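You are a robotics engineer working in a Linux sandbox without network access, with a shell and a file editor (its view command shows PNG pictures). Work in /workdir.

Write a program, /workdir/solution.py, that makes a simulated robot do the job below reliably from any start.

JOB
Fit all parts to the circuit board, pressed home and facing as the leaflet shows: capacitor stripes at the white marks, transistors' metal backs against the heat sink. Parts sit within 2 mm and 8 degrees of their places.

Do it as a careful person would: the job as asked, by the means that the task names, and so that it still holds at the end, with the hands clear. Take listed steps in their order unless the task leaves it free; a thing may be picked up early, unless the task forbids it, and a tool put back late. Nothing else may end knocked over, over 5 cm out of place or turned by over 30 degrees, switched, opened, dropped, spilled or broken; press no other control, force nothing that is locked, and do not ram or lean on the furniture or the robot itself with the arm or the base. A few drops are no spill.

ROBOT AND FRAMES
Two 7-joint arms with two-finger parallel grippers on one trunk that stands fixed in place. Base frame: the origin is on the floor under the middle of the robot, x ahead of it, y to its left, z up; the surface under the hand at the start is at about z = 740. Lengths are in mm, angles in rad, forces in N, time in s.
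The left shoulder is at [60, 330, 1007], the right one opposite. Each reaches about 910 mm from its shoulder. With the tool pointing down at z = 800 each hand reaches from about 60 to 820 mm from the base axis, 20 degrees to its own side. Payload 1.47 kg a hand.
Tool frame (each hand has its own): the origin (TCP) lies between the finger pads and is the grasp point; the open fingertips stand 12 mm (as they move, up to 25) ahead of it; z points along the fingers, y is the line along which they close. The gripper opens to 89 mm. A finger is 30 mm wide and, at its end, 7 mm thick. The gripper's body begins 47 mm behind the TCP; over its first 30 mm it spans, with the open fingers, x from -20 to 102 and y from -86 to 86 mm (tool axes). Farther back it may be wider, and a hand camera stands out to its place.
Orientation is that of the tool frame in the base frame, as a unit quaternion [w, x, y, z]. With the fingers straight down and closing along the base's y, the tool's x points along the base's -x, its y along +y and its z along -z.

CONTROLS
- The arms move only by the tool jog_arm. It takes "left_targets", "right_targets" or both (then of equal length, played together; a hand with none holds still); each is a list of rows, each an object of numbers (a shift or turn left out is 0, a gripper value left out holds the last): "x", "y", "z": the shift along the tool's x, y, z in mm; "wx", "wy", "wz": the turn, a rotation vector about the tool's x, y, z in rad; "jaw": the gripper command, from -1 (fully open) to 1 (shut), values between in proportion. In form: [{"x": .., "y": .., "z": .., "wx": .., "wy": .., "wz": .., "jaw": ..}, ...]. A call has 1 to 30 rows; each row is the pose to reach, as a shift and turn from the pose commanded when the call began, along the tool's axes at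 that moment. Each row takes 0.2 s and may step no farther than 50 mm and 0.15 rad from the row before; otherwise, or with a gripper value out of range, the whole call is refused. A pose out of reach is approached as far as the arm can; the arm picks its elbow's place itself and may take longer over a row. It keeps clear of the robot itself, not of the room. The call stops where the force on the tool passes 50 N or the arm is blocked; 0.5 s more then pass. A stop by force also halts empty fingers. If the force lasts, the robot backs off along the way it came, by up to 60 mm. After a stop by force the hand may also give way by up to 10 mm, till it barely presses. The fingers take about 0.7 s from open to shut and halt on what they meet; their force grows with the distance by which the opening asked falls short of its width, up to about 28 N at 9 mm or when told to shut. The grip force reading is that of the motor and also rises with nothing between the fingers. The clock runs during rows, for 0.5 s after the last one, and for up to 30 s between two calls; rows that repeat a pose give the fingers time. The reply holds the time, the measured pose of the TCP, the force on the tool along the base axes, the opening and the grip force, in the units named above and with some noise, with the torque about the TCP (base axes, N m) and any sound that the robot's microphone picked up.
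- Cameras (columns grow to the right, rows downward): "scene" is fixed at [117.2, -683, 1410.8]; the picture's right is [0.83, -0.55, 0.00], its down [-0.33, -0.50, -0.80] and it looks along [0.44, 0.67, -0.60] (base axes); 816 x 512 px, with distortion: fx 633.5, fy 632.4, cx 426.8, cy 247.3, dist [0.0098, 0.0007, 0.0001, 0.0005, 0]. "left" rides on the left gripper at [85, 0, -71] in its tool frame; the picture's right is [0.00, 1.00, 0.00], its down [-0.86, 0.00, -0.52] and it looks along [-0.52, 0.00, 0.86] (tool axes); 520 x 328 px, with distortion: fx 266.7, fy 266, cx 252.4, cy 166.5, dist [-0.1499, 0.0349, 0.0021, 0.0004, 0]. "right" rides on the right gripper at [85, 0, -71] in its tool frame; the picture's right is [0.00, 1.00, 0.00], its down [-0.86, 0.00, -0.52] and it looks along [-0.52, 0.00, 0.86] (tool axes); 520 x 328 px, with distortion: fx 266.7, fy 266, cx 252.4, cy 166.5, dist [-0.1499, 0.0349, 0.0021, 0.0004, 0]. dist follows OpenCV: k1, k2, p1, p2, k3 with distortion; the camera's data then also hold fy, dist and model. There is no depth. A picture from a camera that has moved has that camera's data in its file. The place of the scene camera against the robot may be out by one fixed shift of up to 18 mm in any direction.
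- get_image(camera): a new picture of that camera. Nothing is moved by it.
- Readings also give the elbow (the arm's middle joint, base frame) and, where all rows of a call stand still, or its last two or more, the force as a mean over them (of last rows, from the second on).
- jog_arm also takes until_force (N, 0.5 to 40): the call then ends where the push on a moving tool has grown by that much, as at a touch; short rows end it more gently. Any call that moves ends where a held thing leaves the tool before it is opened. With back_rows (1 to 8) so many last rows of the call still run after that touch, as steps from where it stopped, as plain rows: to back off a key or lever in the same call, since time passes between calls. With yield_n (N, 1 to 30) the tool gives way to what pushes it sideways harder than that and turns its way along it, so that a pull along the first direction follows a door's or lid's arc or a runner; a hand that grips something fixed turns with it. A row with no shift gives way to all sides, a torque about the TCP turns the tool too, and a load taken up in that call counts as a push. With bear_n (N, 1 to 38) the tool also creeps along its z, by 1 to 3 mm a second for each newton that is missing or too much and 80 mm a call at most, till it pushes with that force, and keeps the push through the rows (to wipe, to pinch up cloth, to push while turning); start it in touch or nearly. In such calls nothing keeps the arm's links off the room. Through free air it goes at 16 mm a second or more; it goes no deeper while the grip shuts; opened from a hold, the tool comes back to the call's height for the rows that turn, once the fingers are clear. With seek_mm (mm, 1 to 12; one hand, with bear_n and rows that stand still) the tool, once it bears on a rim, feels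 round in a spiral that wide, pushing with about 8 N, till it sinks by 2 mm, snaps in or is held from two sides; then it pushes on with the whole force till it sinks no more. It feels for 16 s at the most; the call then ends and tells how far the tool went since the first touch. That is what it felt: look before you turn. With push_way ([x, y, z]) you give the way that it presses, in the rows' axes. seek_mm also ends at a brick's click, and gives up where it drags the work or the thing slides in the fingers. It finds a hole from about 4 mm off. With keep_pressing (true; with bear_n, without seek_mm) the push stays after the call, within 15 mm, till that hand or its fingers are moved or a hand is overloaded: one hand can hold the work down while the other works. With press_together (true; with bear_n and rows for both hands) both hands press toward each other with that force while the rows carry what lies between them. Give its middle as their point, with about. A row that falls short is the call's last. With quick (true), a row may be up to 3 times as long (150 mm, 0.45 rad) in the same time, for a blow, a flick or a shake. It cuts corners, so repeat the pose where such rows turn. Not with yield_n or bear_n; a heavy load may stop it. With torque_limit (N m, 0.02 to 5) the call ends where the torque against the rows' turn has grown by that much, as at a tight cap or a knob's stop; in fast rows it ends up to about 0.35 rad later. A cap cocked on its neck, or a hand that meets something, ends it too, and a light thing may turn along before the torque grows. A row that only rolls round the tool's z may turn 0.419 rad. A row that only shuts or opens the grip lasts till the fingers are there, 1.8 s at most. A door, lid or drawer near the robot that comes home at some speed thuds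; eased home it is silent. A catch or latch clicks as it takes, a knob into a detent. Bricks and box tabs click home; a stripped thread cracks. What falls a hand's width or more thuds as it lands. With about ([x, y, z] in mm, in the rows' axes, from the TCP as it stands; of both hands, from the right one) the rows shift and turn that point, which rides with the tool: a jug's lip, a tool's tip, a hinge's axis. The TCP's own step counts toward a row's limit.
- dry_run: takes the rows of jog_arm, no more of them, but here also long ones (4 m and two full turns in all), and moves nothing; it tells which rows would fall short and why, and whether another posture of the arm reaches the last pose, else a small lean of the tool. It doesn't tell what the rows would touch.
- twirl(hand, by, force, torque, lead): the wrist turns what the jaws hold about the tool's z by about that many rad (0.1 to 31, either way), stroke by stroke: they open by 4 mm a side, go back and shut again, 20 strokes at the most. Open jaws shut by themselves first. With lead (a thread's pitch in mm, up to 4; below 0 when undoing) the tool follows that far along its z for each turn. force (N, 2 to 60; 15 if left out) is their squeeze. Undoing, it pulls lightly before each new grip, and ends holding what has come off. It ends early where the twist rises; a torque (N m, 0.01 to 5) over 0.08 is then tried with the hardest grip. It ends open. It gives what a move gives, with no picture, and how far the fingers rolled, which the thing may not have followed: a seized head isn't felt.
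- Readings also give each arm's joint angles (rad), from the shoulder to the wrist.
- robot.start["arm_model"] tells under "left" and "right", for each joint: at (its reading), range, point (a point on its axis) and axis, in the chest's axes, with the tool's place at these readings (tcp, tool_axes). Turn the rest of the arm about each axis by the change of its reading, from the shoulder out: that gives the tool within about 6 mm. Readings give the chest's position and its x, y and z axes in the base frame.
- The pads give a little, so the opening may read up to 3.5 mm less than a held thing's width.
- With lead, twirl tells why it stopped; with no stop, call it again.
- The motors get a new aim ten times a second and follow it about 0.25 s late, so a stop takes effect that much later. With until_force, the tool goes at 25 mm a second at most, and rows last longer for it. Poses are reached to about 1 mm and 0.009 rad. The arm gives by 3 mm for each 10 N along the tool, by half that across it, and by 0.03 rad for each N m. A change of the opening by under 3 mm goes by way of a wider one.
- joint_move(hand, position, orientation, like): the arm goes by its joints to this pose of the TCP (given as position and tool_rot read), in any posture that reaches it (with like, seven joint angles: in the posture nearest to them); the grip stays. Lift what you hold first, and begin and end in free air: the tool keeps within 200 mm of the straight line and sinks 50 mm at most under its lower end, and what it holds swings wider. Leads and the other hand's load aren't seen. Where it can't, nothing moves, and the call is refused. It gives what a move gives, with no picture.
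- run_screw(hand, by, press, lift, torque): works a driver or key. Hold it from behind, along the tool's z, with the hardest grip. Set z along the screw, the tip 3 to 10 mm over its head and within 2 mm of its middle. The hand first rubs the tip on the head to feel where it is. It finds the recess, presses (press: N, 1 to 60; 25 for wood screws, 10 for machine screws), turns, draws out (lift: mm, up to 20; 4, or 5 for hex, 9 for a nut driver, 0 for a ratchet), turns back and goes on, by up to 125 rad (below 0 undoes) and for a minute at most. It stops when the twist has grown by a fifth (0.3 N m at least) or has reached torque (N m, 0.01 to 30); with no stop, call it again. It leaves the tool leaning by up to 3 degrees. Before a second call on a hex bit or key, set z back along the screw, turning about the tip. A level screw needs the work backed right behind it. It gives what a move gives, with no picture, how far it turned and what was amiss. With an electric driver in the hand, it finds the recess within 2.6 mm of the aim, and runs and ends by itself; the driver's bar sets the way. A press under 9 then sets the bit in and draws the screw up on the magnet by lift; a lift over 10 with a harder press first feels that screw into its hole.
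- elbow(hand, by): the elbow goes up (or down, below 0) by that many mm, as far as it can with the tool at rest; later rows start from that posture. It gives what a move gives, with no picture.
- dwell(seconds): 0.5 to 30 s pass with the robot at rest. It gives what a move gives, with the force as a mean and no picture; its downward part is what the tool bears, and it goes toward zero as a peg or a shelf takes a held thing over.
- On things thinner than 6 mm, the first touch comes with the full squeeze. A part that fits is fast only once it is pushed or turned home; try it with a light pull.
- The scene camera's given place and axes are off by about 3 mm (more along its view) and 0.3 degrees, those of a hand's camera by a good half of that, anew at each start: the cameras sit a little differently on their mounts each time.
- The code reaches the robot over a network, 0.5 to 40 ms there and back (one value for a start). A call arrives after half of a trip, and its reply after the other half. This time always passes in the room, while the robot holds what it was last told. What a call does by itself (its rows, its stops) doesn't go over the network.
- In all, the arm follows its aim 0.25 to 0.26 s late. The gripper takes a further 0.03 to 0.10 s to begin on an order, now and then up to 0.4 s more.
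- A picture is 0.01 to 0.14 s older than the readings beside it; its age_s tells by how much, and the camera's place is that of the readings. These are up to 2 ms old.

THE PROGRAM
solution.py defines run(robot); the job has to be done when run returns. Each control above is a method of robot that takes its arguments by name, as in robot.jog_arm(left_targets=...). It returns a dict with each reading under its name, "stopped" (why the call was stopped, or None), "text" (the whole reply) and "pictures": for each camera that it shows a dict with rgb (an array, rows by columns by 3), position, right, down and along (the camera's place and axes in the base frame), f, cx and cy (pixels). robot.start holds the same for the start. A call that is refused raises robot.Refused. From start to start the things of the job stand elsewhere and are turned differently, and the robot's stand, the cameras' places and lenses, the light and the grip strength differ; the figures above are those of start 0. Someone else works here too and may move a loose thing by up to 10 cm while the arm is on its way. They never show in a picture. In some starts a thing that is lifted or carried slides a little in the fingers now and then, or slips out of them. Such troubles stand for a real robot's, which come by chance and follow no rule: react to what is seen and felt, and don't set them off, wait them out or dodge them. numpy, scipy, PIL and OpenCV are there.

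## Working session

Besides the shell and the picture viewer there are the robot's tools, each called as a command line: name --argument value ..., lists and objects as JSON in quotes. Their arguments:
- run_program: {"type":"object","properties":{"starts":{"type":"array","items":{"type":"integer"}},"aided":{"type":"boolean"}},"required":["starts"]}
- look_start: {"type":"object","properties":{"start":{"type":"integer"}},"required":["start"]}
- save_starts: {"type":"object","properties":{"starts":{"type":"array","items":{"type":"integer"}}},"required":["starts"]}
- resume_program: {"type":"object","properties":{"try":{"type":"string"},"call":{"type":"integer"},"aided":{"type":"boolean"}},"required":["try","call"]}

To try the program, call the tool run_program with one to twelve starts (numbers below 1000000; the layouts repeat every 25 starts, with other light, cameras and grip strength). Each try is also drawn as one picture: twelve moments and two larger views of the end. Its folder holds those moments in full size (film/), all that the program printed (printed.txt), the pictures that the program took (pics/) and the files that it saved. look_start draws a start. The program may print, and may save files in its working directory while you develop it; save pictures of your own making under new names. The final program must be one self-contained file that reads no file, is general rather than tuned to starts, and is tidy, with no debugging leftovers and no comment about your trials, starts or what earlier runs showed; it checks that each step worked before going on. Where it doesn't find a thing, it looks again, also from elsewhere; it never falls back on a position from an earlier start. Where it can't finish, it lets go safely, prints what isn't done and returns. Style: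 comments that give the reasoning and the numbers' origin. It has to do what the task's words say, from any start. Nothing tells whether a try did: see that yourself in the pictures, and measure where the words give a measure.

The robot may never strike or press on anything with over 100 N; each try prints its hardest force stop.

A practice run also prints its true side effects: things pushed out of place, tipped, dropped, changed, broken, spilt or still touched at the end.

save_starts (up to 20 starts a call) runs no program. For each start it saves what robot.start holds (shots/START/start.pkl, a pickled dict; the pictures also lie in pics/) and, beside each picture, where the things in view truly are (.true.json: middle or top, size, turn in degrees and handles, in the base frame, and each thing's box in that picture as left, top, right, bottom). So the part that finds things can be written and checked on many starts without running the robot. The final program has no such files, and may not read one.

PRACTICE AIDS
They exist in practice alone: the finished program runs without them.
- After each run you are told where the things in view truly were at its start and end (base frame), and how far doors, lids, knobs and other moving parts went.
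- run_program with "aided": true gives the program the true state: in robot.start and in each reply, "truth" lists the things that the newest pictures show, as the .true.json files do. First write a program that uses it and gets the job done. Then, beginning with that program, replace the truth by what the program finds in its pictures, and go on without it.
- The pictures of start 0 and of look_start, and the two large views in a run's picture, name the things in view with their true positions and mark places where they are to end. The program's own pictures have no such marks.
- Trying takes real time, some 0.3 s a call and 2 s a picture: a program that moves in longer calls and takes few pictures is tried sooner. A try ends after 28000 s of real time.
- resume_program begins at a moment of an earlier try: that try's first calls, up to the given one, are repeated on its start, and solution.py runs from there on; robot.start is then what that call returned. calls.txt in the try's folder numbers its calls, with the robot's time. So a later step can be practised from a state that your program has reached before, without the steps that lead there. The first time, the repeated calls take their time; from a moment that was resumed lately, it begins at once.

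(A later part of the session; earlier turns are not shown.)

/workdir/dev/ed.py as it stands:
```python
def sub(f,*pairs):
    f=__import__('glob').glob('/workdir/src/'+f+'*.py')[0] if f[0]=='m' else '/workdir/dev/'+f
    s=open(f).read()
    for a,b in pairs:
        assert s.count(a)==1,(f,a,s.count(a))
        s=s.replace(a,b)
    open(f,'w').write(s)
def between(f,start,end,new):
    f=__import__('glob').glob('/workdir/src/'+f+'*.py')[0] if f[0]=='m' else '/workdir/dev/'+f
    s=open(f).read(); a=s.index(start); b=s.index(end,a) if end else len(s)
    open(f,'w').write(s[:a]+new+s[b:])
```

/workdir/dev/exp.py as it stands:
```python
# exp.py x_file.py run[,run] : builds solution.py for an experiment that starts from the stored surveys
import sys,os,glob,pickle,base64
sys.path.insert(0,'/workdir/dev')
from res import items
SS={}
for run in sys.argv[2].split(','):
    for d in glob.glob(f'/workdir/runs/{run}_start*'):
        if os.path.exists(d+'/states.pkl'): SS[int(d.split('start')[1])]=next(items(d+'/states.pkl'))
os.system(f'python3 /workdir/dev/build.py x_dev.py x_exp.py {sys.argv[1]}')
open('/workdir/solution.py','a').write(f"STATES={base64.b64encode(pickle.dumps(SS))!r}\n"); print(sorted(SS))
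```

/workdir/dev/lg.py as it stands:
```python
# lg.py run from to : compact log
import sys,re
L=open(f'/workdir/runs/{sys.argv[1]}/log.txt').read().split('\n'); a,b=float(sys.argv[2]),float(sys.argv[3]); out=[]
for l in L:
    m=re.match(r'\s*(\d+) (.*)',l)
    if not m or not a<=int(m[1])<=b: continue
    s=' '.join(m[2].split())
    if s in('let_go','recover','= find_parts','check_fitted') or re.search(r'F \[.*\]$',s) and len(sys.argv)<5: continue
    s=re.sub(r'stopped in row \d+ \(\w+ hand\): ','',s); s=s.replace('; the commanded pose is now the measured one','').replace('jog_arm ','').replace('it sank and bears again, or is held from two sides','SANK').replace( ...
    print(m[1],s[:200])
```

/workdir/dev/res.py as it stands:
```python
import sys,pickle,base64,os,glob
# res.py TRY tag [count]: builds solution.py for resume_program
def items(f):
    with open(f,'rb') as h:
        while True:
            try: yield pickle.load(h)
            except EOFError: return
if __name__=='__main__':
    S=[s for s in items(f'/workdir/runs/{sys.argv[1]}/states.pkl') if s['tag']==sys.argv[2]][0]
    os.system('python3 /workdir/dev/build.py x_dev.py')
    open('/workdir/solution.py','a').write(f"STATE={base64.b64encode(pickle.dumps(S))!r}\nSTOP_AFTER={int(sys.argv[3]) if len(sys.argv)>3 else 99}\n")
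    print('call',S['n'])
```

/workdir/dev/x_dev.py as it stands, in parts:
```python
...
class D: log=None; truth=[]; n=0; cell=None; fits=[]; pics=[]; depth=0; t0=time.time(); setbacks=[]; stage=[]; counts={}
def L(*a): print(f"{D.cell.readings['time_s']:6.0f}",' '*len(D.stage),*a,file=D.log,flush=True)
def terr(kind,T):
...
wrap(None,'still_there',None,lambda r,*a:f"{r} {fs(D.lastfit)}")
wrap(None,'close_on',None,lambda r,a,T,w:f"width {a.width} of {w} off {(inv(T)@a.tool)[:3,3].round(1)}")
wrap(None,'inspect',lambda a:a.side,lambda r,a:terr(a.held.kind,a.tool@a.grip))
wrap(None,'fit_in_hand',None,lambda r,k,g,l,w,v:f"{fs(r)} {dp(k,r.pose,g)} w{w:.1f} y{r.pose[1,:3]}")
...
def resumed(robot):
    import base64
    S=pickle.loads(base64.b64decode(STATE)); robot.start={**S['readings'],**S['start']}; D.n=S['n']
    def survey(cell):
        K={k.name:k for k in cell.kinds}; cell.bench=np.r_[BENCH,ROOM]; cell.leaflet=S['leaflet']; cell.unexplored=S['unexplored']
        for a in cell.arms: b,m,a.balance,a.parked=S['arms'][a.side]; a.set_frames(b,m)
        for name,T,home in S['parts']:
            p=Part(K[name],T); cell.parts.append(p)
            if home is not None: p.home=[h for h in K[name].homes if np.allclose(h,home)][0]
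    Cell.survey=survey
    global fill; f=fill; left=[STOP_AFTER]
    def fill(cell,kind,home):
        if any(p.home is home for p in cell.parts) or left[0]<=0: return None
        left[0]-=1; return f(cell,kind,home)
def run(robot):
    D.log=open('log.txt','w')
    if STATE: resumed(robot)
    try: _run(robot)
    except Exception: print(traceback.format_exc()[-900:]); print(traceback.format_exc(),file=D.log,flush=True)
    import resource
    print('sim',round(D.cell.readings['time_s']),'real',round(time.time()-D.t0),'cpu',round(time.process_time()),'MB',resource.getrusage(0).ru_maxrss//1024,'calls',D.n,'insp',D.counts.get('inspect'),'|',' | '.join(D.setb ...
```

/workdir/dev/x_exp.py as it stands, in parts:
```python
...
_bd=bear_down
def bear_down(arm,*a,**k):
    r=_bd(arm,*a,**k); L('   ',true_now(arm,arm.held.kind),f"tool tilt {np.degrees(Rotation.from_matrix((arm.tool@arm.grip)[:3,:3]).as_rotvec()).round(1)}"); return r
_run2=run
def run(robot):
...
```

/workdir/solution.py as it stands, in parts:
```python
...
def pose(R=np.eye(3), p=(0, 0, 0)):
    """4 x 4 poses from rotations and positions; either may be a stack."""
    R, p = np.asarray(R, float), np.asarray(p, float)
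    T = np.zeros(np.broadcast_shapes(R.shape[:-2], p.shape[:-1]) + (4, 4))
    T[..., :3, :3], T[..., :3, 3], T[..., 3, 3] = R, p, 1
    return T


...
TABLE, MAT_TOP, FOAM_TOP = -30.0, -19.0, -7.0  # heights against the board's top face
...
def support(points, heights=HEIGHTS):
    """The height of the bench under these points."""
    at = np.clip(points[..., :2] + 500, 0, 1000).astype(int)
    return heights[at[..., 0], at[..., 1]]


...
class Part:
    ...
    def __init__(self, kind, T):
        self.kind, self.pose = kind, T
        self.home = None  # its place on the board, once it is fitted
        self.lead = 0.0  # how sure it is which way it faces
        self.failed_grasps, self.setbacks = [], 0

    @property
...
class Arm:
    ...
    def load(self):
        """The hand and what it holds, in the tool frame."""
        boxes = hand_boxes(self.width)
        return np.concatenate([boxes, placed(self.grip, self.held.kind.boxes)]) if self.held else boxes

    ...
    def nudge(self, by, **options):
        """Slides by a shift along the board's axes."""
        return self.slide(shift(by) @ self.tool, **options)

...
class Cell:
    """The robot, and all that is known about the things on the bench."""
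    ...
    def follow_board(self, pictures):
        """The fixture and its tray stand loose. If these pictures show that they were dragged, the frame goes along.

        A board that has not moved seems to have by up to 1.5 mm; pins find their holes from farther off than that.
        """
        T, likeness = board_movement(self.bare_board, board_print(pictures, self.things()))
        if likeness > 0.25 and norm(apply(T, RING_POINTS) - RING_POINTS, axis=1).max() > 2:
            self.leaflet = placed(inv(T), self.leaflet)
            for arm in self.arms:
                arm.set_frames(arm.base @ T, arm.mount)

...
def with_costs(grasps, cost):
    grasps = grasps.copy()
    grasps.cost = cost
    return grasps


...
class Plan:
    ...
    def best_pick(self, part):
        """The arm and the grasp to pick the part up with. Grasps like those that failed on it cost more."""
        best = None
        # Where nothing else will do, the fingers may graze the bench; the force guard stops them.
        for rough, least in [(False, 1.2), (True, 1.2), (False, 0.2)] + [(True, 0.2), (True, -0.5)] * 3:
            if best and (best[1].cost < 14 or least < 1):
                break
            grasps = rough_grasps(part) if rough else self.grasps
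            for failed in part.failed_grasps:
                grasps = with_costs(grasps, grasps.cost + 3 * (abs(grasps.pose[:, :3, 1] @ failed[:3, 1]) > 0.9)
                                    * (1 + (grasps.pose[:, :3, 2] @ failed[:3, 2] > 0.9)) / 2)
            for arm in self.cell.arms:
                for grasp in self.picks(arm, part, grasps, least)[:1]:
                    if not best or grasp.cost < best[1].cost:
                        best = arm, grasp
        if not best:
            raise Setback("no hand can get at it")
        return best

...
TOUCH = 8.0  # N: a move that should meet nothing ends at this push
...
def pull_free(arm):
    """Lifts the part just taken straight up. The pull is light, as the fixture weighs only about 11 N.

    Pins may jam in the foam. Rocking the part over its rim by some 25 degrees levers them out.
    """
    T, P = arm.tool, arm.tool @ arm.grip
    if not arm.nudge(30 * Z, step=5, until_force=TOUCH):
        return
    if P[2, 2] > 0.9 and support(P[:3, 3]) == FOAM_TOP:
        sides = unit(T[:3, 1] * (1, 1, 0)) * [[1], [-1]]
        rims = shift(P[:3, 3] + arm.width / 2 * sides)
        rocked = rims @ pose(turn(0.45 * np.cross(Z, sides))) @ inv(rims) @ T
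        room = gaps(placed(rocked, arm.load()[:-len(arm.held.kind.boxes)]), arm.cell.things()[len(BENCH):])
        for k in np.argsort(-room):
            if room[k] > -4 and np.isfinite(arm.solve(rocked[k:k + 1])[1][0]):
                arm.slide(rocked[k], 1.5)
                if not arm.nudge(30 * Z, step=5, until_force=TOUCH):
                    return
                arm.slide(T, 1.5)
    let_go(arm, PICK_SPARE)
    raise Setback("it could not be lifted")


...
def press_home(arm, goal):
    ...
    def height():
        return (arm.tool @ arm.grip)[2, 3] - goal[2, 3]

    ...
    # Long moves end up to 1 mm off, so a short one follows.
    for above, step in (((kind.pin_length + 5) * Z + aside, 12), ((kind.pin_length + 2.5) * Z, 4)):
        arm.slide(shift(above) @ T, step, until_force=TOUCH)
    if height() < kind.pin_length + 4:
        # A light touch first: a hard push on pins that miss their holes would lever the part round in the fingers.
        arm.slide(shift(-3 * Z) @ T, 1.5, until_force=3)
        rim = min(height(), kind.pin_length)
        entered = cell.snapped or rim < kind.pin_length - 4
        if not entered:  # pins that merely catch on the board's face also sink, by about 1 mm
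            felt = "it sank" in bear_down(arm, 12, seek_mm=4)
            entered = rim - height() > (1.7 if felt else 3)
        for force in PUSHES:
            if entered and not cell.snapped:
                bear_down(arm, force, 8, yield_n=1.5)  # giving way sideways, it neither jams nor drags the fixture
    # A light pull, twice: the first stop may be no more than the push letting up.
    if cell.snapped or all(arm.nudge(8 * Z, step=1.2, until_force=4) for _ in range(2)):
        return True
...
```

```bash
cd /workdir; cp -r src /tmp/src_021; cat > /tmp/e.py <<'E'
import sys; sys.path.insert(0,'/workdir/dev')
from ed import *
sub('m8',('''    Pins may jam in the foam. Rocking the part over its rim by some 25 degrees levers them out.
    """
    T, P = arm.tool, arm.tool @ arm.grip
    if not arm.nudge(30 * Z, step=5, until_force=TOUCH):
        return
    if P[2, 2] > 0.9 and support(P[:3, 3]) == FOAM_TOP:
''','''    Pins may jam in the foam. Rocking the part over its rim by some 25 degrees levers them out, best along
    their row. The fingers can only rock it the way they close, so that may take another grasp.
    """
    part, T, P = arm.held, arm.tool, arm.tool @ arm.grip
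    if not arm.nudge(30 * Z, step=5, until_force=TOUCH):
        return
    known, part.jammed = part.jammed, P[2, 2] > 0.9 and support(P[:3, 3]) == FOAM_TOP
    if part.jammed and (known or abs(arm.grip[1, 1]) > 0.8):
'''),("arm.load()[:-len(arm.held.kind.boxes)]","arm.load()[:-len(part.kind.boxes)]"),
('''        if not entered:  # pins that merely''','''        if not entered and goal[2, 3] > 0:  # the sockets are tight, and feeling round inside one may wedge the blades
            bear_down(arm, 8, 7)
            entered = rim - height() > 3
        if not entered:  # pins that merely'''))
sub('m2',("        self.failed_grasps, self.setbacks = [], 0\n","        self.jammed = False  # whether its pins were found to stick in the foam\n        self.failed_grasps, self.setbacks = [], 0\n"))
sub('m7',("            for failed in part.failed_grasps:\n","            grasps = with_costs(grasps, grasps.cost + 8 * part.jammed * (1 - grasps.pose[:, 1, 1] ** 2))  # see pull_free\n            for failed in part.failed_grasps:\n"))
sub('m6',("likeness > 0.25","likeness > 0.17"))
sub('x_dev.py',("def L(*a): print(f\"{D.cell.readings['time_s']:6.0f}\",' '*len(D.stage),*a,file=D.log,flush=True)",
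"""import resource
D.mem=0
def L(*a):
    m=resource.getrusage(0).ru_maxrss//1024
    if m>D.mem+40: D.mem=m; a=a+(f'MEM{m}',)
    print(f\"{D.cell.readings['time_s']:6.0f}\",' '*len(D.stage),*a,file=D.log,flush=True)"""))
sub('x_exp.py',("    Cell.survey=survey\n","    Cell.survey=survey; Cell.follow_board=lambda *a:None\n"),("    r=_bd(arm,*a,**k); L(","    r=_bd(arm,*a,**k)\n    if arm.held: L("),(".round(1)}\"); return r",".round(1)}\")\n    return r"))
E
python3 /tmp/e.py; cat > dev/x_e3.py <<'E'
def wanted(num,kind,home):
    if num in (36,49): return kind.name=='capacitor'
    return kind.name in('relay','yellow fuse','orange fuse','logic card')
LIMIT=900; REAL=1500
E
python3 dev/exp.py x_e3.py 021; python3 -c "import ast;ast.parse(open('solution.py').read())"; tail -12 dev/x_exp.py | cut -c1-200
```

```text
[3, 5, 27, 31, 34, 36, 38, 47, 48, 49]
    fx=[(np.array(t['centre'])-b0).round(1).tolist()+[t['yaw'],t['tilt']] for t in r.get('truth',[]) if 'fixt' in t['name']]
    if not ts: return f'TRUE none {fx}'
    t=min(ts,key=lambda t:norm(at-t['centre']))
    return f"TRUE {(np.array(t['centre'])-b0).round(1)} yaw{t['yaw']} tilt{t['tilt']} fix{fx}"
_bd=bear_down
def bear_down(arm,*a,**k):
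    r=_bd(arm,*a,**k)
    if arm.held: L('   ',true_now(arm,arm.held.kind),f"tool tilt {np.degrees(Rotation.from_matrix((arm.tool@arm.grip)[:3,:3]).as_rotvec()).round(1)}")
    return r
_run2=run
def run(robot):
    start_from_state(robot); _run2(robot)
```

run_program --starts '[3,5,27,31,34,36,38,47,48,49]' --aided true

```text
start 3: the program ran to its end; ended at 443 s after 253 calls; force stops 0; side effects: none; picture: runs/022_start3/film.png
truly, at the start (base frame, mm): power transistor middle [590.0, 286.0, 771.0], turned -90.0 degrees; power transistor middle [590.0, 238.0, 771.0], turned -90.0 degrees; power transistor middle [590.0, 190.0, 771.0], turned 90.0 degrees; power transistor middle [590.0, 142.0, 771.0], turned -90.0 degrees; heat sink middle [729.0, 232.0, 761.0], turned -99.0 degrees; capacitor middle [776.0, -221.0, 753.0], turned 79.0 degrees; capacitor middle [742.0, -322.0, 757.0], turned 109.0 degrees; capacitor middle [673.0, -435.0, 753.0], turned -65.0 degrees; choke coil middle [430.0, -68.0, 759.0], turned 135.0 degrees; relay middle [453.0, -339.0, 768.0], turned 48.0 degrees; screw terminal middle [547.0, 335.0, 747.0], turned -169.0 degrees; screw terminal middle [655.0, 101.0, 758.0], turned -7.0 degrees; logic card middle [524.0, 146.0, 772.0], turned -90.0 degrees; orange blade fuse middle [530.0, -424.0, 744.0], turned 57.0 degrees; yellow blade fuse middle [745.0, -415.0, 744.0], turned 36.0 degrees; controller job board middle [560.0, -39.0, 751.0], turned -90.0 degrees
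truly, at the end (base frame, mm): power transistor middle [590.0, 286.0, 771.0], turned -90.0 degrees; power transistor middle [590.0, 238.0, 771.0], turned -90.0 degrees; power transistor middle [590.0, 190.0, 771.0], turned 90.0 degrees; power transistor middle [590.0, 142.0, 771.0], turned -90.0 degrees; heat sink middle [729.0, 232.0, 761.0], turned -99.0 degrees; capacitor middle [776.0, -221.0, 753.0], turned 79.0 degrees; capacitor middle [742.0, -322.0, 757.0], turned 109.0 degrees; capacitor middle [673.0, -435.0, 753.0], turned -65.0 degrees; choke coil middle [430.0, -68.0, 759.0], turned 135.0 degrees; relay middle [593.0, -121.0, 788.0], turned -90.0 degrees; screw terminal middle [547.0, 335.0, 747.0], turned -169.0 degrees; screw terminal middle [655.0, 101.0, 758.0], turned -7.0 degrees; logic card middle [544.0, -37.0, 788.0], turned -90.0 degrees; orange blade fuse middle [545.0, -83.0, 786.0], turned 90.0 degrees; yellow blade fuse middle [545.0, -122.0, 786.0], turned 90.0 degrees
sim 443 real 288 cpu 8 MB 175 calls 253 insp 6 | [relay: None] | [yellow fuse: None] | [orange fuse: None] | [logic card: None]

start 5: the program ran to its end; ended at 455 s after 256 calls; force stops 0; side effects: none; picture: runs/022_start5/film.png
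truly, at the start (base frame, mm): power transistor middle [540.0, 286.0, 771.0], turned -90.0 degrees; power transistor middle [540.0, 238.0, 771.0], turned -90.0 degrees; power transistor middle [540.0, 190.0, 771.0], turned 90.0 degrees; power transistor middle [540.0, 142.0, 771.0], turned -90.0 degrees; heat sink middle [610.0, 211.0, 778.0], turned -90.0 degrees; capacitor middle [605.0, -229.0, 776.0], turned -90.0 degrees; capacitor middle [708.0, -284.0, 759.0], turned 95.0 degrees; capacitor middle [583.0, -423.0, 752.0], turned -174.0 degrees; choke coil middle [389.0, -61.0, 759.0], turned -145.0 degrees; relay middle [413.0, -186.0, 768.0], turned 170.0 degrees; screw terminal middle [352.0, 44.0, 758.0], turned 90.0 degrees; screw terminal middle [508.0, 342.0, 747.0], turned -98.0 degrees; logic card middle [474.0, 146.0, 772.0], turned -90.0 degrees; orange blade fuse middle [401.0, -386.0, 755.0], turned 30.0 degrees; yellow blade fuse middle [542.0, -437.0, 744.0], turned -94.0 degrees; circuit board fixture middle [545.0, -39.0, 766.0], turned -90.0 degrees
truly, at the end (base frame, mm): capacitor middle [605.0, -229.0, 776.0], turned -90.0 degrees; capacitor middle [708.0, -284.0, 759.0], turned 95.0 degrees; capacitor middle [583.0, -423.0, 752.0], turned -174.0 degrees; choke coil middle [390.0, -62.0, 759.0], turned -145.0 degrees; relay middle [542.0, -121.0, 788.0], turned -90.0 degrees; screw terminal middle [352.0, 44.0, 758.0], turned 90.0 degrees; screw terminal middle [508.0, 342.0, 747.0], turned -98.0 degrees; logic card middle [494.0, -37.0, 788.0], turned -90.0 degrees; orange blade fuse middle [494.0, -83.0, 786.0], turned -90.0 degrees; yellow blade fuse middle [494.0, -122.0, 786.0], turned 90.0 degrees
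sim 454 real 300 cpu 9 MB 175 calls 256 insp 6 | [relay: None] | [yellow fuse: None] | [orange fuse: None] | [logic card: None]

start 27: the program ran to its end; ended at 421 s after 249 calls; force stops 0; side effects: none; picture: runs/022_start27/film.png
truly, at the start (base frame, mm): power transistor middle [590.0, 386.0, 771.0], turned -90.0 degrees; power transistor middle [590.0, 338.0, 771.0], turned -90.0 degrees; power transistor middle [590.0, 290.0, 771.0], turned 90.0 degrees; power transistor middle [590.0, 242.0, 771.0], turned -90.0 degrees; heat sink middle [749.0, 348.0, 751.0], turned 92.0 degrees; capacitor middle [775.0, -46.0, 752.0], turned -88.0 degrees; capacitor middle [743.0, -209.0, 757.0], turned -35.0 degrees; capacitor middle [745.0, -239.0, 759.0], turned -6.0 degrees; choke coil middle [467.0, -111.0, 764.0], turned -98.0 degrees; relay middle [452.0, 1.0, 768.0], turned 81.0 degrees; screw terminal middle [705.0, 452.0, 747.0], turned -132.0 degrees; screw terminal middle [463.0, 146.0, 758.0], turned 31.0 degrees; logic card middle [524.0, 246.0, 772.0], turned -90.0 degrees; orange blade fuse middle [707.0, -138.0, 755.0], turned 101.0 degrees; yellow blade fuse middle [618.0, -322.0, 744.0], turned -31.0 degrees; circuit board fixture middle [595.0, 61.0, 766.0], turned -90.0 degrees
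truly, at the end (base frame, mm): power transistor middle [590.0, 386.0, 771.0], turned -90.0 degrees; power transistor middle [590.0, 338.0, 771.0], turned -90.0 degrees; power transistor middle [590.0, 290.0, 771.0], turned 90.0 degrees; power transistor middle [590.0, 242.0, 771.0], turned -90.0 degrees; heat sink middle [749.0, 348.0, 751.0], turned 92.0 degrees; capacitor middle [775.0, -46.0, 752.0], turned -88.0 degrees; capacitor middle [743.0, -209.0, 757.0], turned -35.0 degrees; capacitor middle [745.0, -239.0, 759.0], turned -6.0 degrees; choke coil middle [467.0, -111.0, 764.0], turned -97.0 degrees; relay middle [593.0, -21.0, 788.0], turned -90.0 degrees; screw terminal middle [705.0, 452.0, 747.0], turned -132.0 degrees; screw terminal middle [463.0, 146.0, 758.0], turned 31.0 degrees; logic card middle [545.0, 63.0, 788.0], turned -90.0 degrees; orange blade fuse middle [545.0, 17.0, 786.0], turned -90.0 degrees; yellow blade fuse middle [545.0, -22.0, 786.0], turned 90.0 degrees
sim 421 real 273 cpu 9 MB 174 calls 249 insp 6 | [relay: None] | [yellow fuse: None] | [orange fuse: None] | [logic card: None]

start 31: the program ran to its end; ended at 494 s after 277 calls; force stops 0; side effects: none; picture: runs/022_start31/film.png
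truly, at the start (base frame, mm): power transistor middle [440.0, 286.0, 771.0], turned -90.0 degrees; power transistor middle [440.0, 238.0, 771.0], turned -90.0 degrees; power transistor middle [440.0, 190.0, 771.0], turned 90.0 degrees; power transistor middle [440.0, 142.0, 771.0], turned -90.0 degrees; heat sink middle [510.0, 211.0, 778.0], turned -90.0 degrees; capacitor middle [597.0, -211.0, 759.0], turned -122.0 degrees; capacitor middle [625.0, -323.0, 753.0], turned 135.0 degrees; capacitor middle [574.0, -462.0, 753.0], turned 100.0 degrees; choke coil middle [665.0, -179.0, 753.0], turned -36.0 degrees; relay middle [282.0, -148.0, 768.0], turned -88.0 degrees; screw terminal middle [287.0, 351.0, 747.0], turned 160.0 degrees; screw terminal middle [597.0, 231.0, 750.0], turned 69.0 degrees; logic card middle [374.0, 146.0, 772.0], turned -90.0 degrees; orange blade fuse middle [485.0, -437.0, 744.0], turned 92.0 degrees; yellow blade fuse middle [572.0, -273.0, 755.0], turned 19.0 degrees; circuit board fixture middle [445.0, -39.0, 766.0], turned -90.0 degrees
truly, at the end (base frame, mm): heat sink middle [510.0, 211.0, 778.0], turned -90.0 degrees; capacitor middle [597.0, -211.0, 759.0], turned -122.0 degrees; capacitor middle [625.0, -323.0, 753.0], turned 135.0 degrees; capacitor middle [574.0, -462.0, 753.0], turned 100.0 degrees; choke coil middle [665.0, -179.0, 753.0], turned -36.0 degrees; relay middle [443.0, -121.0, 788.0], turned -91.0 degrees; screw terminal middle [597.0, 231.0, 749.0], turned 69.0 degrees; logic card middle [394.0, -37.0, 788.0], turned -90.0 degrees; orange blade fuse middle [395.0, -83.0, 786.0], turned 90.0 degrees; yellow blade fuse middle [395.0, -122.0, 786.0], turned -90.0 degrees; circuit board fixture middle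 [445.0, -39.0, 766.0], turned -90.0 degrees
sim 494 real 335 cpu 10 MB 176 calls 277 insp 7 | [relay: None] | [yellow fuse: None] | [orange fuse: None] | [logic card: None]

start 34: the program ran to its end; ended at 513 s after 288 calls; force stops 0; side effects: none; picture: runs/022_start34/film.png
truly, at the start (base frame, mm): power transistor middle [490.0, 336.0, 771.0], turned -90.0 degrees; power transistor middle [490.0, 288.0, 771.0], turned -90.0 degrees; power transistor middle [490.0, 240.0, 771.0], turned 90.0 degrees; power transistor middle [490.0, 192.0, 771.0], turned -90.0 degrees; heat sink middle [560.0, 261.0, 778.0], turned -90.0 degrees; capacitor middle [655.0, -196.0, 753.0], turned -166.0 degrees; capacitor middle [618.0, -267.0, 764.0], turned -175.0 degrees; capacitor middle [516.0, -374.0, 753.0], turned -130.0 degrees; choke coil middle [396.0, -58.0, 759.0], turned -150.0 degrees; relay middle [348.0, -274.0, 768.0], turned -79.0 degrees; screw terminal middle [346.0, 347.0, 763.0], turned -90.0 degrees; screw terminal middle [393.0, 70.0, 758.0], turned -161.0 degrees; logic card middle [424.0, 196.0, 772.0], turned -90.0 degrees; orange blade fuse middle [471.0, -374.0, 744.0], turned 137.0 degrees; yellow blade fuse middle [325.0, 21.0, 755.0], turned -139.0 degrees; circuit board fixture middle [495.0, 11.0, 766.0], turned -90.0 degrees
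truly, at the end (base frame, mm): power transistor middle [490.0, 336.0, 771.0], turned -90.0 degrees; power transistor middle [490.0, 288.0, 771.0], turned -90.0 degrees; power transistor middle [490.0, 240.0, 771.0], turned 90.0 degrees; power transistor middle [490.0, 192.0, 771.0], turned -90.0 degrees; heat sink middle [560.0, 261.0, 778.0], turned -90.0 degrees; capacitor middle [655.0, -196.0, 753.0], turned -166.0 degrees; capacitor middle [618.0, -267.0, 764.0], turned -175.0 degrees; capacitor middle [516.0, -374.0, 753.0], turned -130.0 degrees; choke coil middle [396.0, -58.0, 759.0], turned -150.0 degrees; relay middle [493.0, -71.0, 788.0], turned -90.0 degrees; screw terminal middle [346.0, 347.0, 763.0], turned -90.0 degrees; screw terminal middle [394.0, 70.0, 758.0], turned -161.0 degrees; logic card middle [445.0, 13.0, 788.0], turned -90.0 degrees; orange blade fuse middle [445.0, -33.0, 786.0], turned -90.0 degrees; yellow blade fuse middle [445.0, -72.0, 786.0], turned -90.0 degrees
sim 513 real 331 cpu 9 MB 175 calls 288 insp 7 | [relay: None] | [yellow fuse: None] | [orange fuse: None] | [logic card: None]

start 36: the program ran to its end; ended at 597 s after 381 calls; force stops 1, the hardest at 50 N; side effects: none; picture: runs/022_start36/film.png
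truly, at the start (base frame, mm): power transistor middle [490.0, 336.0, 771.0], turned -90.0 degrees; power transistor middle [490.0, 288.0, 771.0], turned -90.0 degrees; power transistor middle [490.0, 240.0, 771.0], turned 90.0 degrees; power transistor middle [490.0, 192.0, 771.0], turned -90.0 degrees; heat sink middle [642.0, 222.0, 758.0], turned 80.0 degrees; capacitor middle [550.0, -203.0, 776.0], turned -78.0 degrees; capacitor middle [638.0, -290.0, 760.0], turned -21.0 degrees; capacitor middle [656.0, -336.0, 759.0], turned 65.0 degrees; choke coil middle [361.0, -273.0, 759.0], turned 144.0 degrees; relay middle [676.0, -287.0, 754.0], turned -136.0 degrees; screw terminal middle [336.0, 64.0, 758.0], turned -111.0 degrees; screw terminal middle [356.0, 342.0, 758.0], turned 83.0 degrees; logic card middle [424.0, 196.0, 772.0], turned -90.0 degrees; orange blade fuse middle [612.0, -167.0, 755.0], turned -100.0 degrees; yellow blade fuse middle [357.0, -115.0, 755.0], turned 145.0 degrees; circuit board fixture middle [495.0, 11.0, 766.0], turned -90.0 degrees
truly, at the end (base frame, mm): power transistor middle [490.0, 335.0, 771.0], turned -90.0 degrees; power transistor middle [490.0, 287.0, 771.0], turned -90.0 degrees; power transistor middle [490.0, 239.0, 771.0], turned 90.0 degrees; power transistor middle [489.0, 191.0, 771.0], turned -90.0 degrees; heat sink middle [643.0, 221.0, 758.0], turned 81.0 degrees; capacitor middle [547.0, -204.0, 776.0], turned -78.0 degrees; capacitor middle [492.0, 50.0, 783.0], turned -90.0 degrees; capacitor middle [492.0, 90.0, 783.0], turned -90.0 degrees; choke coil middle [358.0, -273.0, 759.0], turned 144.0 degrees; relay middle [683.0, -294.0, 754.0], turned -96.0 degrees; screw terminal middle [334.0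, 64.0, 758.0], turned -111.0 degrees; screw terminal middle [356.0, 341.0, 758.0], turned 82.0 degrees; logic card middle [423.0, 195.0, 772.0], turned -90.0 degrees; orange blade fuse middle [610.0, -169.0, 755.0], turned -100.0 degrees; yellow blade fuse middle [354.0, -116.0, 755.0], turned 145.0 degrees
sim 597 real 375 cpu 24 MB 219 calls 381 insp 4 | capacitor1@30 pull_free: it could not be lifted | [capacitor: None] | [capacitor: None] | capacitor3@269 pull_free: it slipped out of the fingers | capacitor3@302 pull_free: it could not be lifted | capacitor3@322 pull_free: it slipped out of the fingers | capacitor3@360 pull_free: it could not be lifted | capacitor3@382 pull_free: it slipped out of the fingers | capacitor3@421 pull_free: it could not be lifted | capacitor3@442 pull_free: it slipped out of the fingers | capacitor3@474 pull_free: it could not be lifted | capacitor3@497 pull_free: it slipped out of the fingers | capacitor3@533 pull_free: it could not be lifted | capacitor3@557 pull_free: it slipped out of the fingers | capacitor3@594 pull_free: it could not be lifted | [capacitor: it could not be lifted]

start 38: the program ran to its end; ended at 574 s after 327 calls; force stops 0; side effects: none; picture: runs/022_start38/film.png
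truly, at the start (base frame, mm): power transistor middle [590.0, 336.0, 771.0], turned -90.0 degrees; power transistor middle [590.0, 288.0, 771.0], turned -90.0 degrees; power transistor middle [590.0, 240.0, 771.0], turned 90.0 degrees; power transistor middle [590.0, 192.0, 771.0], turned -90.0 degrees; heat sink middle [742.0, 232.0, 757.0], turned 91.0 degrees; capacitor middle [655.0, -179.0, 776.0], turned -90.0 degrees; capacitor middle [705.0, -176.0, 763.0], turned 166.0 degrees; capacitor middle [666.0, -390.0, 752.0], turned -166.0 degrees; choke coil middle [445.0, -310.0, 759.0], turned 86.0 degrees; relay middle [559.0, -397.0, 754.0], turned 69.0 degrees; screw terminal middle [554.0, 393.0, 753.0], turned 20.0 degrees; screw terminal middle [450.0, 344.0, 758.0], turned 173.0 degrees; logic card middle [524.0, 196.0, 772.0], turned -90.0 degrees; orange blade fuse middle [739.0, -132.0, 751.0], turned 97.0 degrees; yellow blade fuse middle [452.0, -56.0, 755.0], turned -165.0 degrees; controller job board middle [560.0, 11.0, 751.0], turned -90.0 degrees
truly, at the end (base frame, mm): power transistor middle [590.0, 336.0, 771.0], turned -90.0 degrees; power transistor middle [590.0, 288.0, 771.0], turned -90.0 degrees; power transistor middle [590.0, 240.0, 771.0], turned 90.0 degrees; power transistor middle [590.0, 192.0, 771.0], turned -90.0 degrees; heat sink middle [743.0, 232.0, 757.0], turned 91.0 degrees; capacitor middle [655.0, -179.0, 776.0], turned -90.0 degrees; capacitor middle [705.0, -176.0, 763.0], turned 167.0 degrees; capacitor middle [666.0, -390.0, 752.0], turned -166.0 degrees; choke coil middle [444.0, -310.0, 759.0], turned 86.0 degrees; relay middle [593.0, -71.0, 788.0], turned -90.0 degrees; screw terminal middle [554.0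, 393.0, 753.0], turned 20.0 degrees; screw terminal middle [450.0, 344.0, 758.0], turned 173.0 degrees; logic card middle [545.0, 13.0, 788.0], turned -90.0 degrees; orange blade fuse middle [545.0, -33.0, 786.0], turned -90.0 degrees; yellow blade fuse middle [545.0, -71.0, 786.0], turned -90.0 degrees
sim 574 real 367 cpu 13 MB 209 calls 327 insp 9 | relay1@39 inspect: it slipped out of the fingers | [relay: None] | [yellow fuse: None] | [orange fuse: None] | [logic card: None]

start 47: the program ran to its end; ended at 676 s after 407 calls; force stops 0; side effects: none; picture: runs/022_start47/film.png
truly, at the start (base frame, mm): power transistor middle [690.0, 386.0, 771.0], turned -90.0 degrees; power transistor middle [690.0, 338.0, 771.0], turned -90.0 degrees; power transistor middle [690.0, 290.0, 771.0], turned 90.0 degrees; power transistor middle [690.0, 242.0, 771.0], turned -90.0 degrees; heat sink middle [760.0, 311.0, 778.0], turned -90.0 degrees; capacitor middle [755.0, -129.0, 776.0], turned -90.0 degrees; capacitor middle [755.0, -189.0, 776.0], turned 0.0 degrees; capacitor middle [773.0, -318.0, 753.0], turned 11.0 degrees; choke coil middle [594.0, -331.0, 748.0], turned 167.0 degrees; relay middle [803.0, -121.0, 769.0], turned 105.0 degrees; screw terminal middle [523.0, 287.0, 758.0], turned -136.0 degrees; screw terminal middle [533.0, 350.0, 758.0], turned -134.0 degrees; logic card middle [624.0, 246.0, 772.0], turned -90.0 degrees; orange blade fuse middle [824.0, -305.0, 752.0], turned -22.0 degrees; yellow blade fuse middle [567.0, 134.0, 755.0], turned -102.0 degrees
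truly, at the end (base frame, mm): power transistor middle [690.0, 386.0, 771.0], turned -90.0 degrees; power transistor middle [690.0, 338.0, 771.0], turned -90.0 degrees; power transistor middle [690.0, 290.0, 771.0], turned 90.0 degrees; power transistor middle [690.0, 242.0, 771.0], turned -90.0 degrees; heat sink middle [760.0, 311.0, 778.0], turned -90.0 degrees; capacitor middle [755.0, -129.0, 776.0], turned -90.0 degrees; capacitor middle [755.0, -189.0, 776.0], turned 0.0 degrees; capacitor middle [773.0, -318.0, 753.0], turned 11.0 degrees; choke coil middle [594.0, -331.0, 748.0], turned 167.0 degrees; relay middle [690.0, -20.0, 788.0], turned -90.0 degrees; screw terminal middle [524.0, 287.0, 758.0], turned -136.0 degrees; screw terminal middle [533.0, 350.0, 758.0], turned -134.0 degrees; logic card middle [642.0, 64.0, 788.0], turned -91.0 degrees; orange blade fuse middle [642.0, 18.0, 786.0], turned 89.0 degrees; yellow blade fuse middle [642.0, -20.0, 786.0], turned -91.0 degrees
sim 676 real 429 cpu 14 MB 182 calls 407 insp 8 | [relay: None] | [yellow fuse: None] | orange fuse1@420 check_fitted: it does not sit in its place as it should | [orange fuse: None] | logic card1@601 check_fitted: it does not sit in its place as it should | logic card1@642 check_fitted: it does not sit in its place as it should | [logic card: None]

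start 48: the program ran to its end; ended at 441 s after 250 calls; force stops 0; side effects: none; picture: runs/022_start48/film.png
truly, at the start (base frame, mm): power transistor middle [640.0, 286.0, 771.0], turned -90.0 degrees; power transistor middle [640.0, 238.0, 771.0], turned -90.0 degrees; power transistor middle [640.0, 190.0, 771.0], turned 90.0 degrees; power transistor middle [640.0, 142.0, 771.0], turned -90.0 degrees; heat sink middle [797.0, 234.0, 757.0], turned 96.0 degrees; capacitor middle [813.0, -282.0, 752.0], turned -93.0 degrees; capacitor middle [812.0, -319.0, 752.0], turned 110.0 degrees; capacitor middle [747.0, -454.0, 753.0], turned 9.0 degrees; choke coil middle [518.0, -13.0, 759.0], turned -107.0 degrees; relay middle [517.0, -125.0, 768.0], turned -78.0 degrees; screw terminal middle [557.0, 374.0, 747.0], turned -41.0 degrees; screw terminal middle [691.0, 352.0, 747.0], turned 129.0 degrees; logic card middle [574.0, 146.0, 772.0], turned -90.0 degrees; orange blade fuse middle [462.0, -297.0, 755.0], turned 17.0 degrees; yellow blade fuse middle [757.0, -383.0, 755.0], turned -154.0 degrees; controller job board middle [610.0, -39.0, 751.0], turned -90.0 degrees
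truly, at the end (base frame, mm): power transistor middle [640.0, 286.0, 771.0], turned -90.0 degrees; power transistor middle [640.0, 238.0, 771.0], turned -90.0 degrees; power transistor middle [640.0, 190.0, 771.0], turned 90.0 degrees; power transistor middle [640.0, 142.0, 771.0], turned -90.0 degrees; heat sink middle [798.0, 234.0, 757.0], turned 96.0 degrees; capacitor middle [813.0, -282.0, 752.0], turned -93.0 degrees; capacitor middle [812.0, -319.0, 752.0], turned 110.0 degrees; capacitor middle [747.0, -454.0, 753.0], turned 9.0 degrees; choke coil middle [518.0, -13.0, 759.0], turned -107.0 degrees; relay middle [643.0, -121.0, 788.0], turned -90.0 degrees; screw terminal middle [557.0, 374.0, 747.0], turned -41.0 degrees; screw terminal middle [691.0, 352.0, 747.0], turned 129.0 degrees; logic card middle [595.0, -37.0, 788.0], turned -90.0 degrees; orange blade fuse middle [595.0, -83.0, 786.0], turned -90.0 degrees; yellow blade fuse middle [595.0, -122.0, 786.0], turned -90.0 degrees
sim 441 real 293 cpu 9 MB 175 calls 250 insp 6 | [relay: None] | [yellow fuse: None] | [orange fuse: None] | [logic card: None]

start 49: the program ran to its end; ended at 664 s after 399 calls; force stops 0; side effects: none; picture: runs/022_start49/film.png
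truly, at the start (base frame, mm): power transistor middle [440.0, 386.0, 771.0], turned -90.0 degrees; power transistor middle [440.0, 338.0, 771.0], turned -90.0 degrees; power transistor middle [440.0, 290.0, 771.0], turned 90.0 degrees; power transistor middle [440.0, 242.0, 771.0], turned -90.0 degrees; heat sink middle [510.0, 311.0, 778.0], turned -90.0 degrees; capacitor middle [504.0, -105.0, 777.0], turned 90.0 degrees; capacitor middle [603.0, -237.0, 752.0], turned 153.0 degrees; capacitor middle [625.0, -262.0, 752.0], turned -83.0 degrees; choke coil middle [632.0, -2.0, 756.0], turned 27.0 degrees; relay middle [283.0, -358.0, 754.0], turned -70.0 degrees; screw terminal middle [313.0, 318.0, 761.0], turned -74.0 degrees; screw terminal middle [296.0, 277.0, 758.0], turned 23.0 degrees; logic card middle [374.0, 246.0, 772.0], turned -90.0 degrees; orange blade fuse middle [588.0, -167.0, 751.0], turned 11.0 degrees; yellow blade fuse middle [307.0, 111.0, 755.0], turned 41.0 degrees; circuit board fixture middle [445.0, 61.0, 766.0], turned -90.0 degrees
truly, at the end (base frame, mm): capacitor middle [503.0, -100.0, 778.0], turned 90.0 degrees; choke coil middle [632.0, -2.0, 756.0], turned 27.0 degrees; relay middle [283.0, -358.0, 754.0], turned -70.0 degrees; orange blade fuse middle [588.0, -167.0, 751.0], turned 10.0 degrees; controller job board middle [409.0, 61.0, 751.0], turned -90.0 degrees; circuit board fixture middle [444.0, 61.0, 766.0], turned -90.0 degrees
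sim 664 real 372 cpu 20 MB 219 calls 399 insp 5 | capacitor1@33 pull_free: it could not be lifted | [capacitor: None] | [capacitor: None] | capacitor3@304 pull_free: it could not be lifted | capacitor3@332 pull_free: it slipped out of the fingers | capacitor3@377 pull_free: it could not be lifted | capacitor3@407 pull_free: it slipped out of the fingers | capacitor3@449 pull_free: it could not be lifted | capacitor3@482 pull_free: it slipped out of the fingers | capacitor3@524 pull_free: it could not be lifted | capacitor3@551 pull_free: it slipped out of the fingers | capacitor3@582 pull_free: it could not be lifted | capacitor3@604 pull_free: it slipped out of the fingers | capacitor3@639 pull_free: it could not be lifted | capacitor3@660 pull_free: it slipped out of the fingers | [capacitor: it slipped out of the fingers]
```

```bash
cd /workdir; python3 dev/lg.py 022_start36 240 450 all | cut -c1-150 | grep -v "^[0-9]* \(st \|look_at\|search\|found\|locate or\)" | head -50;  python3 dev/lg.py 022_start49 300 665 all | cut -c1-150 | grep -v "^[0-9]* \(st \|look_at\|search\|found\|locate or\)" | head -70
```

```text
245 locate capacitor q1.69 c2.10[2.3 2.4 1.4] o0.59 lead116 d[0 -0.1 0.8] 3.5deg ERR[-0 -0.1 0.9] yaw-3 tilt-0(1)
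245 there q1.65 c2.10[2.3 2.4 1.5] o0.58 lead0 d[-0 -0.1 0.6] 2.4deg
245 fill ######## capacitor3 cpu 8 real 172 call 145
256 locate capacitor q1.42 c2.05[1.7 2.1 2.2] o0.50 lead221 d[-0.3 0.9 0.2] 4.4deg ERR[0.1 0.2 0.8] yaw-3 tilt1(0)
256 pick_up right w25.0 cost2.3 z[0 -0 -1] y[0 -1 0] tip[-0 0 25.5] lean1
266 close_on width 25.1 of 25.0 off [-0.3 -1.2 0 ]
267 #159 right F [4.6, 2.3, 0.0] w 25.1 [54.8 -214.1 -6 ] FORCE
269 #160 DROP [array([58., -220., 3])] [88.6, 0.0] the held thing left the tool;
269 SETBACK it slipped out of the fingers
288 locate capacitor q1.32 c1.98[1.7 1.9 2.2] o0.46 lead110 d[0.5 -0.1 0.3] 4.8deg ERR[1.1 -0 1.1] yaw-3 tilt1(0)
288 pick_up right w25.0 cost0.6 z[0 -0 -1] y[-0.9 -0.5 0 ] tip[0 -0 3.3] lean1
297 close_on width 24.9 of 25.0 off [-1.1 -0.5 0 ]
298 #182 right F [-3.2, 2.2, 2.9] w 24.9 [55.5 -214.7 -5.5] FORCE
302 SETBACK it could not be lifted
310 locate capacitor q1.44 c2.06[2.3 2 1.8] o0.50 lead158 d[-1.5 -0.2 -1.4] 0.8deg ERR[0.7 -0.2 0.6] yaw-3 tilt1(0)
310 pick_up right w25.0 cost2.3 z[0 -0 -1] y[0 -1 0] tip[-0 0 25.5] lean1
320 close_on width 24.9 of 25.0 off [0.4 -1.3 -0.2]
320 #198 right F [-5.3, -2.0, 5.6] w 24.9 [55.1 -214.4 -6.3] FORCE
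322 #199 DROP [array([55., -218., 3])] [88.6, 0.0] the held thing left the tool;
322 SETBACK it slipped out of the fingers
324 #200 right F [1.1, -0.8, 1.8] w 0.0 [57 -224.2 50.9] the force on the tool passed its limit at 50 N (the readings are from after the stop)
343 locate capacitor q1.28 c2.16[1.9 2.3 2.2] o0.45 lead173 d[0.2 -0.1 -0.8] 9.9deg ERR[0.3 -0.9 0.7] yaw-4 tilt1(0)
343 pick_up right w25.0 cost0.6 z[0 0 -1] y[1 -0.3 0 ] tip[0 0 3.3] lean1
354 close_on width 24.6 of 25.0 off [0.9 -0.5 -1.5]
356 #222 right F [-1.0, -1.8, 0.2] w 24.6 [54.3 -215.3 -5.1] FORCE
360 SETBACK it could not be lifted
369 locate capacitor q1.33 c2.12[2 1.8 2.4] o0.46 lead198 d[0.1 0.9 -0 ] 6.3deg ERR[0.7 -0.3 1.3] yaw2 tilt1(0)
369 pick_up right w25.0 cost2.3 z[0 -0 -1] y[0 -1 0] tip[-0 0 25.5] lean1
379 close_on width 25.0 of 25.0 off [-0.3 -1.9 0.3]
380 #238 right F [-5.3, -0.7, 6.4] w 25.0 [55 -214.1 -5.6] FORCE
382 #239 DROP [array([58., -221., 3])] [88.6, 0.0] the held thing left the tool;
382 SETBACK it slipped out of the fingers
406 locate capacitor q1.34 c2.12[2 1.9 2.3] o0.47 lead227 d[0.3 -0.1 0.4] 0.5deg ERR[0.5 -0.1 1 ] yaw3 tilt1(0)
406 pick_up right w25.0 cost0.6 z[0 0 -1] y[0.9 -0.5 0 ] tip[0 0 3.3] lean1
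416 close_on width 24.9 of 25.0 off [0.1 -0.7 -1.6]
416 #261 right F [0.5, -1.3, -0.6] w 24.9 [54.6 -214.2 -5.8] FORCE
421 SETBACK it could not be lifted
429 locate capacitor q1.25 c1.97[1.8 1.9 2.1] o0.44 lead128 d[-0.6 -0.1 0.3] 5.0deg ERR[0.5 -0.4 0.9] yaw-1 tilt1(0)
429 pick_up right w25.0 cost2.3 z[0 -0 -1] y[0 -1 0] tip[-0 0 25.5] lean1
439 close_on width 25.1 of 25.0 off [0.3 -0.8 -0.9]
440 #277 right F [5.4, 2.9, -0.8] w 25.1 [54.5 -214.8 -5.8] FORCE
442 #278 DROP [array([56., -219., 3])] [88.6, 0.0] the held thing left the tool;
442 SETBACK it slipped out of the fingers
300 #177 left F [0.0, 0.1, -0.1] w 24.8 [59.2 -165.2 -5.5] FORCE
304 SETBACK it could not be lifted
314 locate capacitor q1.48 c2.13[2.5 1.8 1.9] o0.52 lead338 d[0.3 -0.2 -0.2] 2.0deg ERR[0.3 0.3 0.5] yaw1 tilt1(0)
314 pick_up left w25.0 cost3.4 z[0.2 0.1 -1 ] y[-0.5 0.9 0 ] tip[1.4 0.8 10 ] lean14
327 close_on width 25.0 of 25.0 off [0.1 0.5 -0.3]
328 #194 left F [0.4, 0.4, -0.3] w 25.0 [59.4 -165.3 -5.5] FORCE
332 #196 DROP [array([54., -152., -9])] [3.2, 88.9] the force on the tool changed
332 SETBACK it slipped out of the fingers
358 locate capacitor q1.40 c2.16[1.9 2.3 2.2] o0.49 lead236 d[0.2 -0.2 -0.3] 1.5deg ERR[0.2 0.9 -0 ] yaw-1 tilt-2(5)
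358 pick_up left w25.0 cost0.6 z[0 -0 -1] y[1 0.3 0 ] tip[0 -0 3.3] lean3
372 close_on width 24.7 of 25.0 off [-0.5 -0.1 0.3]
373 #220 left F [0.4, 0.1, 0.5] w 24.7 [59.4 -164.7 -5.1] FORCE
377 SETBACK it could not be lifted
389 locate capacitor q1.32 c2.15[2.3 2.2 1.8] o0.46 lead357 d[0 -0.1 -0 ] 2.6deg ERR[0.1 0.9 -0 ] yaw1 tilt-1(5)
389 pick_up left w25.0 cost2.3 z[0 -0 -1] y[0 -1 0] tip[-0 0 25.5] lean4
402 close_on width 24.8 of 25.0 off [-0.1 -0.5 -0.6]
403 #237 left F [0.3, 0.5, -0.7] w 24.8 [59.3 -164.9 -5.1] FORCE
407 #238 DROP [array([58., -175., 3])] [0.1, 88.9] the held thing left the tool;
407 SETBACK it slipped out of the fingers
431 locate capacitor q1.35 c2.24[2.5 2.1 2 ] o0.47 lead168 d[-0.2 0.1 0 ] 3.6deg ERR[0 0.4 0.2] yaw-1 tilt1(8)
431 pick_up left w25.0 cost0.7 z[0 -0 -1] y[1 0 0] tip[0 -0 3.3] lean9
444 close_on width 24.8 of 25.0 off [-0.9 -0.8 0.2]
445 #261 left F [1.5, -0.5, 0.4] w 24.8 [58.9 -165.4 -4.7] FORCE
449 SETBACK it could not be lifted
462 locate capacitor q1.55 c2.38[2.4 2.5 2 ] o0.54 lead113 d[0.3 -0.2 0.2] 2.4deg ERR[0.2 0.1 0.2] yaw-3 tilt0(8)
462 pick_up left w25.0 cost2.4 z[0 -0 -1] y[0 -1 0] tip[-0 0 25.5] lean8
476 close_on width 24.9 of 25.0 off [0.2 -0.3 0.4]
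477 #278 left F [0.5, 0.2, 0.7] w 24.9 [59.3 -165.8 -4.7] FORCE
482 #280 DROP [array([59., -162., 3])] [0.3, 88.9] the force on the tool changed
482 SETBACK it slipped out of the fingers
505 locate capacitor q1.30 c2.00[1.8 2.1 2.1] o0.45 lead499 d[-0.3 -0.7 -0.5] 1.8deg ERR[-0.2 0.9 -0.1] yaw1 tilt-2(10)
505 pick_up left w25.0 cost0.6 z[0 0 -1] y[-0.9 0.5 0 ] tip[0 0 3.3] lean8
519 close_on width 24.9 of 25.0 off [-0.6 1 -0.8]
520 #303 left F [0.8, -0.4, -0.3] w 24.9 [58.8 -163.9 -5.1] FORCE
524 SETBACK it could not be lifted
534 locate capacitor q1.40 c2.01[2.4 2.2 1.3] o0.49 lead343 d[0.7 -0.5 0.7] 3.5deg ERR[-0.2 0.9 0.6] yaw-2 tilt-1(10)
534 pick_up right w25.0 cost2.4 z[0 -0 -1] y[0 -1 0] tip[-0 0 25.5] lean9
546 close_on width 24.7 of 25.0 off [0.2 0.7 -0.1]
547 #319 right F [1.6, 0.8, 0.0] w 24.7 [58.7 -164.4 -4.3] FORCE
551 #320 DROP [array([59., -153., -9])] [29.5, 0.1] the held thing left the tool
551 SETBACK it slipped out of the fingers
567 locate capacitor q1.43 c2.06[1.6 2.2 2.4] o0.50 lead524 d[-0.2 -0.2 -0 ] 0.6deg ERR[-0.1 -0 0.5] yaw1 tilt-1(12)
567 pick_up right w25.0 cost0.7 z[0 -0 -1] y[0.9 0.5 -0 ] tip[0 -0 3.3] lean11
577 close_on width 24.9 of 25.0 off [-0.1 -1 -1.4]
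578 #342 right F [-1.2, -1.2, 2.0] w 24.9 [58.3 -165 -4.4] FORCE
582 SETBACK it could not be lifted
590 locate capacitor q1.34 c2.16[1.9 2.1 2.4] o0.47 lead381 d[-0.1 -0.6 0.1] 3.8deg ERR[0.5 0.6 0.6] yaw-3 tilt-0(11)
590 pick_up right w25.0 cost2.4 z[0 -0 -1] y[0 -1 0] tip[-0 0 25.5] lean11
600 close_on width 24.7 of 25.0 off [-0.3 1.2 -1.3]
600 #358 right F [0.4, 0.6, 0.0] w 24.7 [58.5 -165 -4.2] FORCE
604 #359 DROP [array([59., -153., -9])] [29.5, 0.2] the held thing left the tool
604 SETBACK it slipped out of the fingers
622 locate capacitor q1.29 c1.94[1.4 2.1 2.3] o0.45 lead369 d[0.3 0.2 -0.2] 2.3deg ERR[0.4 0.5 0.7] yaw0 tilt-2(14)
622 pick_up right w25.0 cost0.7 z[0 -0 -1] y[0.9 0.5 -0 ] tip[0 -0 3.3] lean12
634 close_on width 24.8 of 25.0 off [-0.2 -0.8 -0.2]
635 #381 right F [-0.5, 0.0, 0.9] w 24.8 [58.4 -164.2 -4 ] FORCE
639 SETBACK it could not be lifted
647 locate capacitor q1.36 c1.96[1.4 2.1 2.3] o0.47 lead480 d[-0 -0 -0] 1.9deg ERR[0.1 0.3 0.9] yaw1 tilt0(13)
647 pick_up right w25.0 cost2.4 z[0 -0 -1] y[0 -1 0] tip[-0 0 25.5] lean13
656 close_on width 25.2 of 25.0 off [0.7 0.4 0.2]
657 #397 right F [-1.1, 1.2, -0.5] w 25.2 [58.3 -165 -3.8] FORCE
660 #398 DROP [array([58., -151., -9])] [29.5, 0.0] the held thing left the tool
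660 SETBACK it slipped out of the fingers
```

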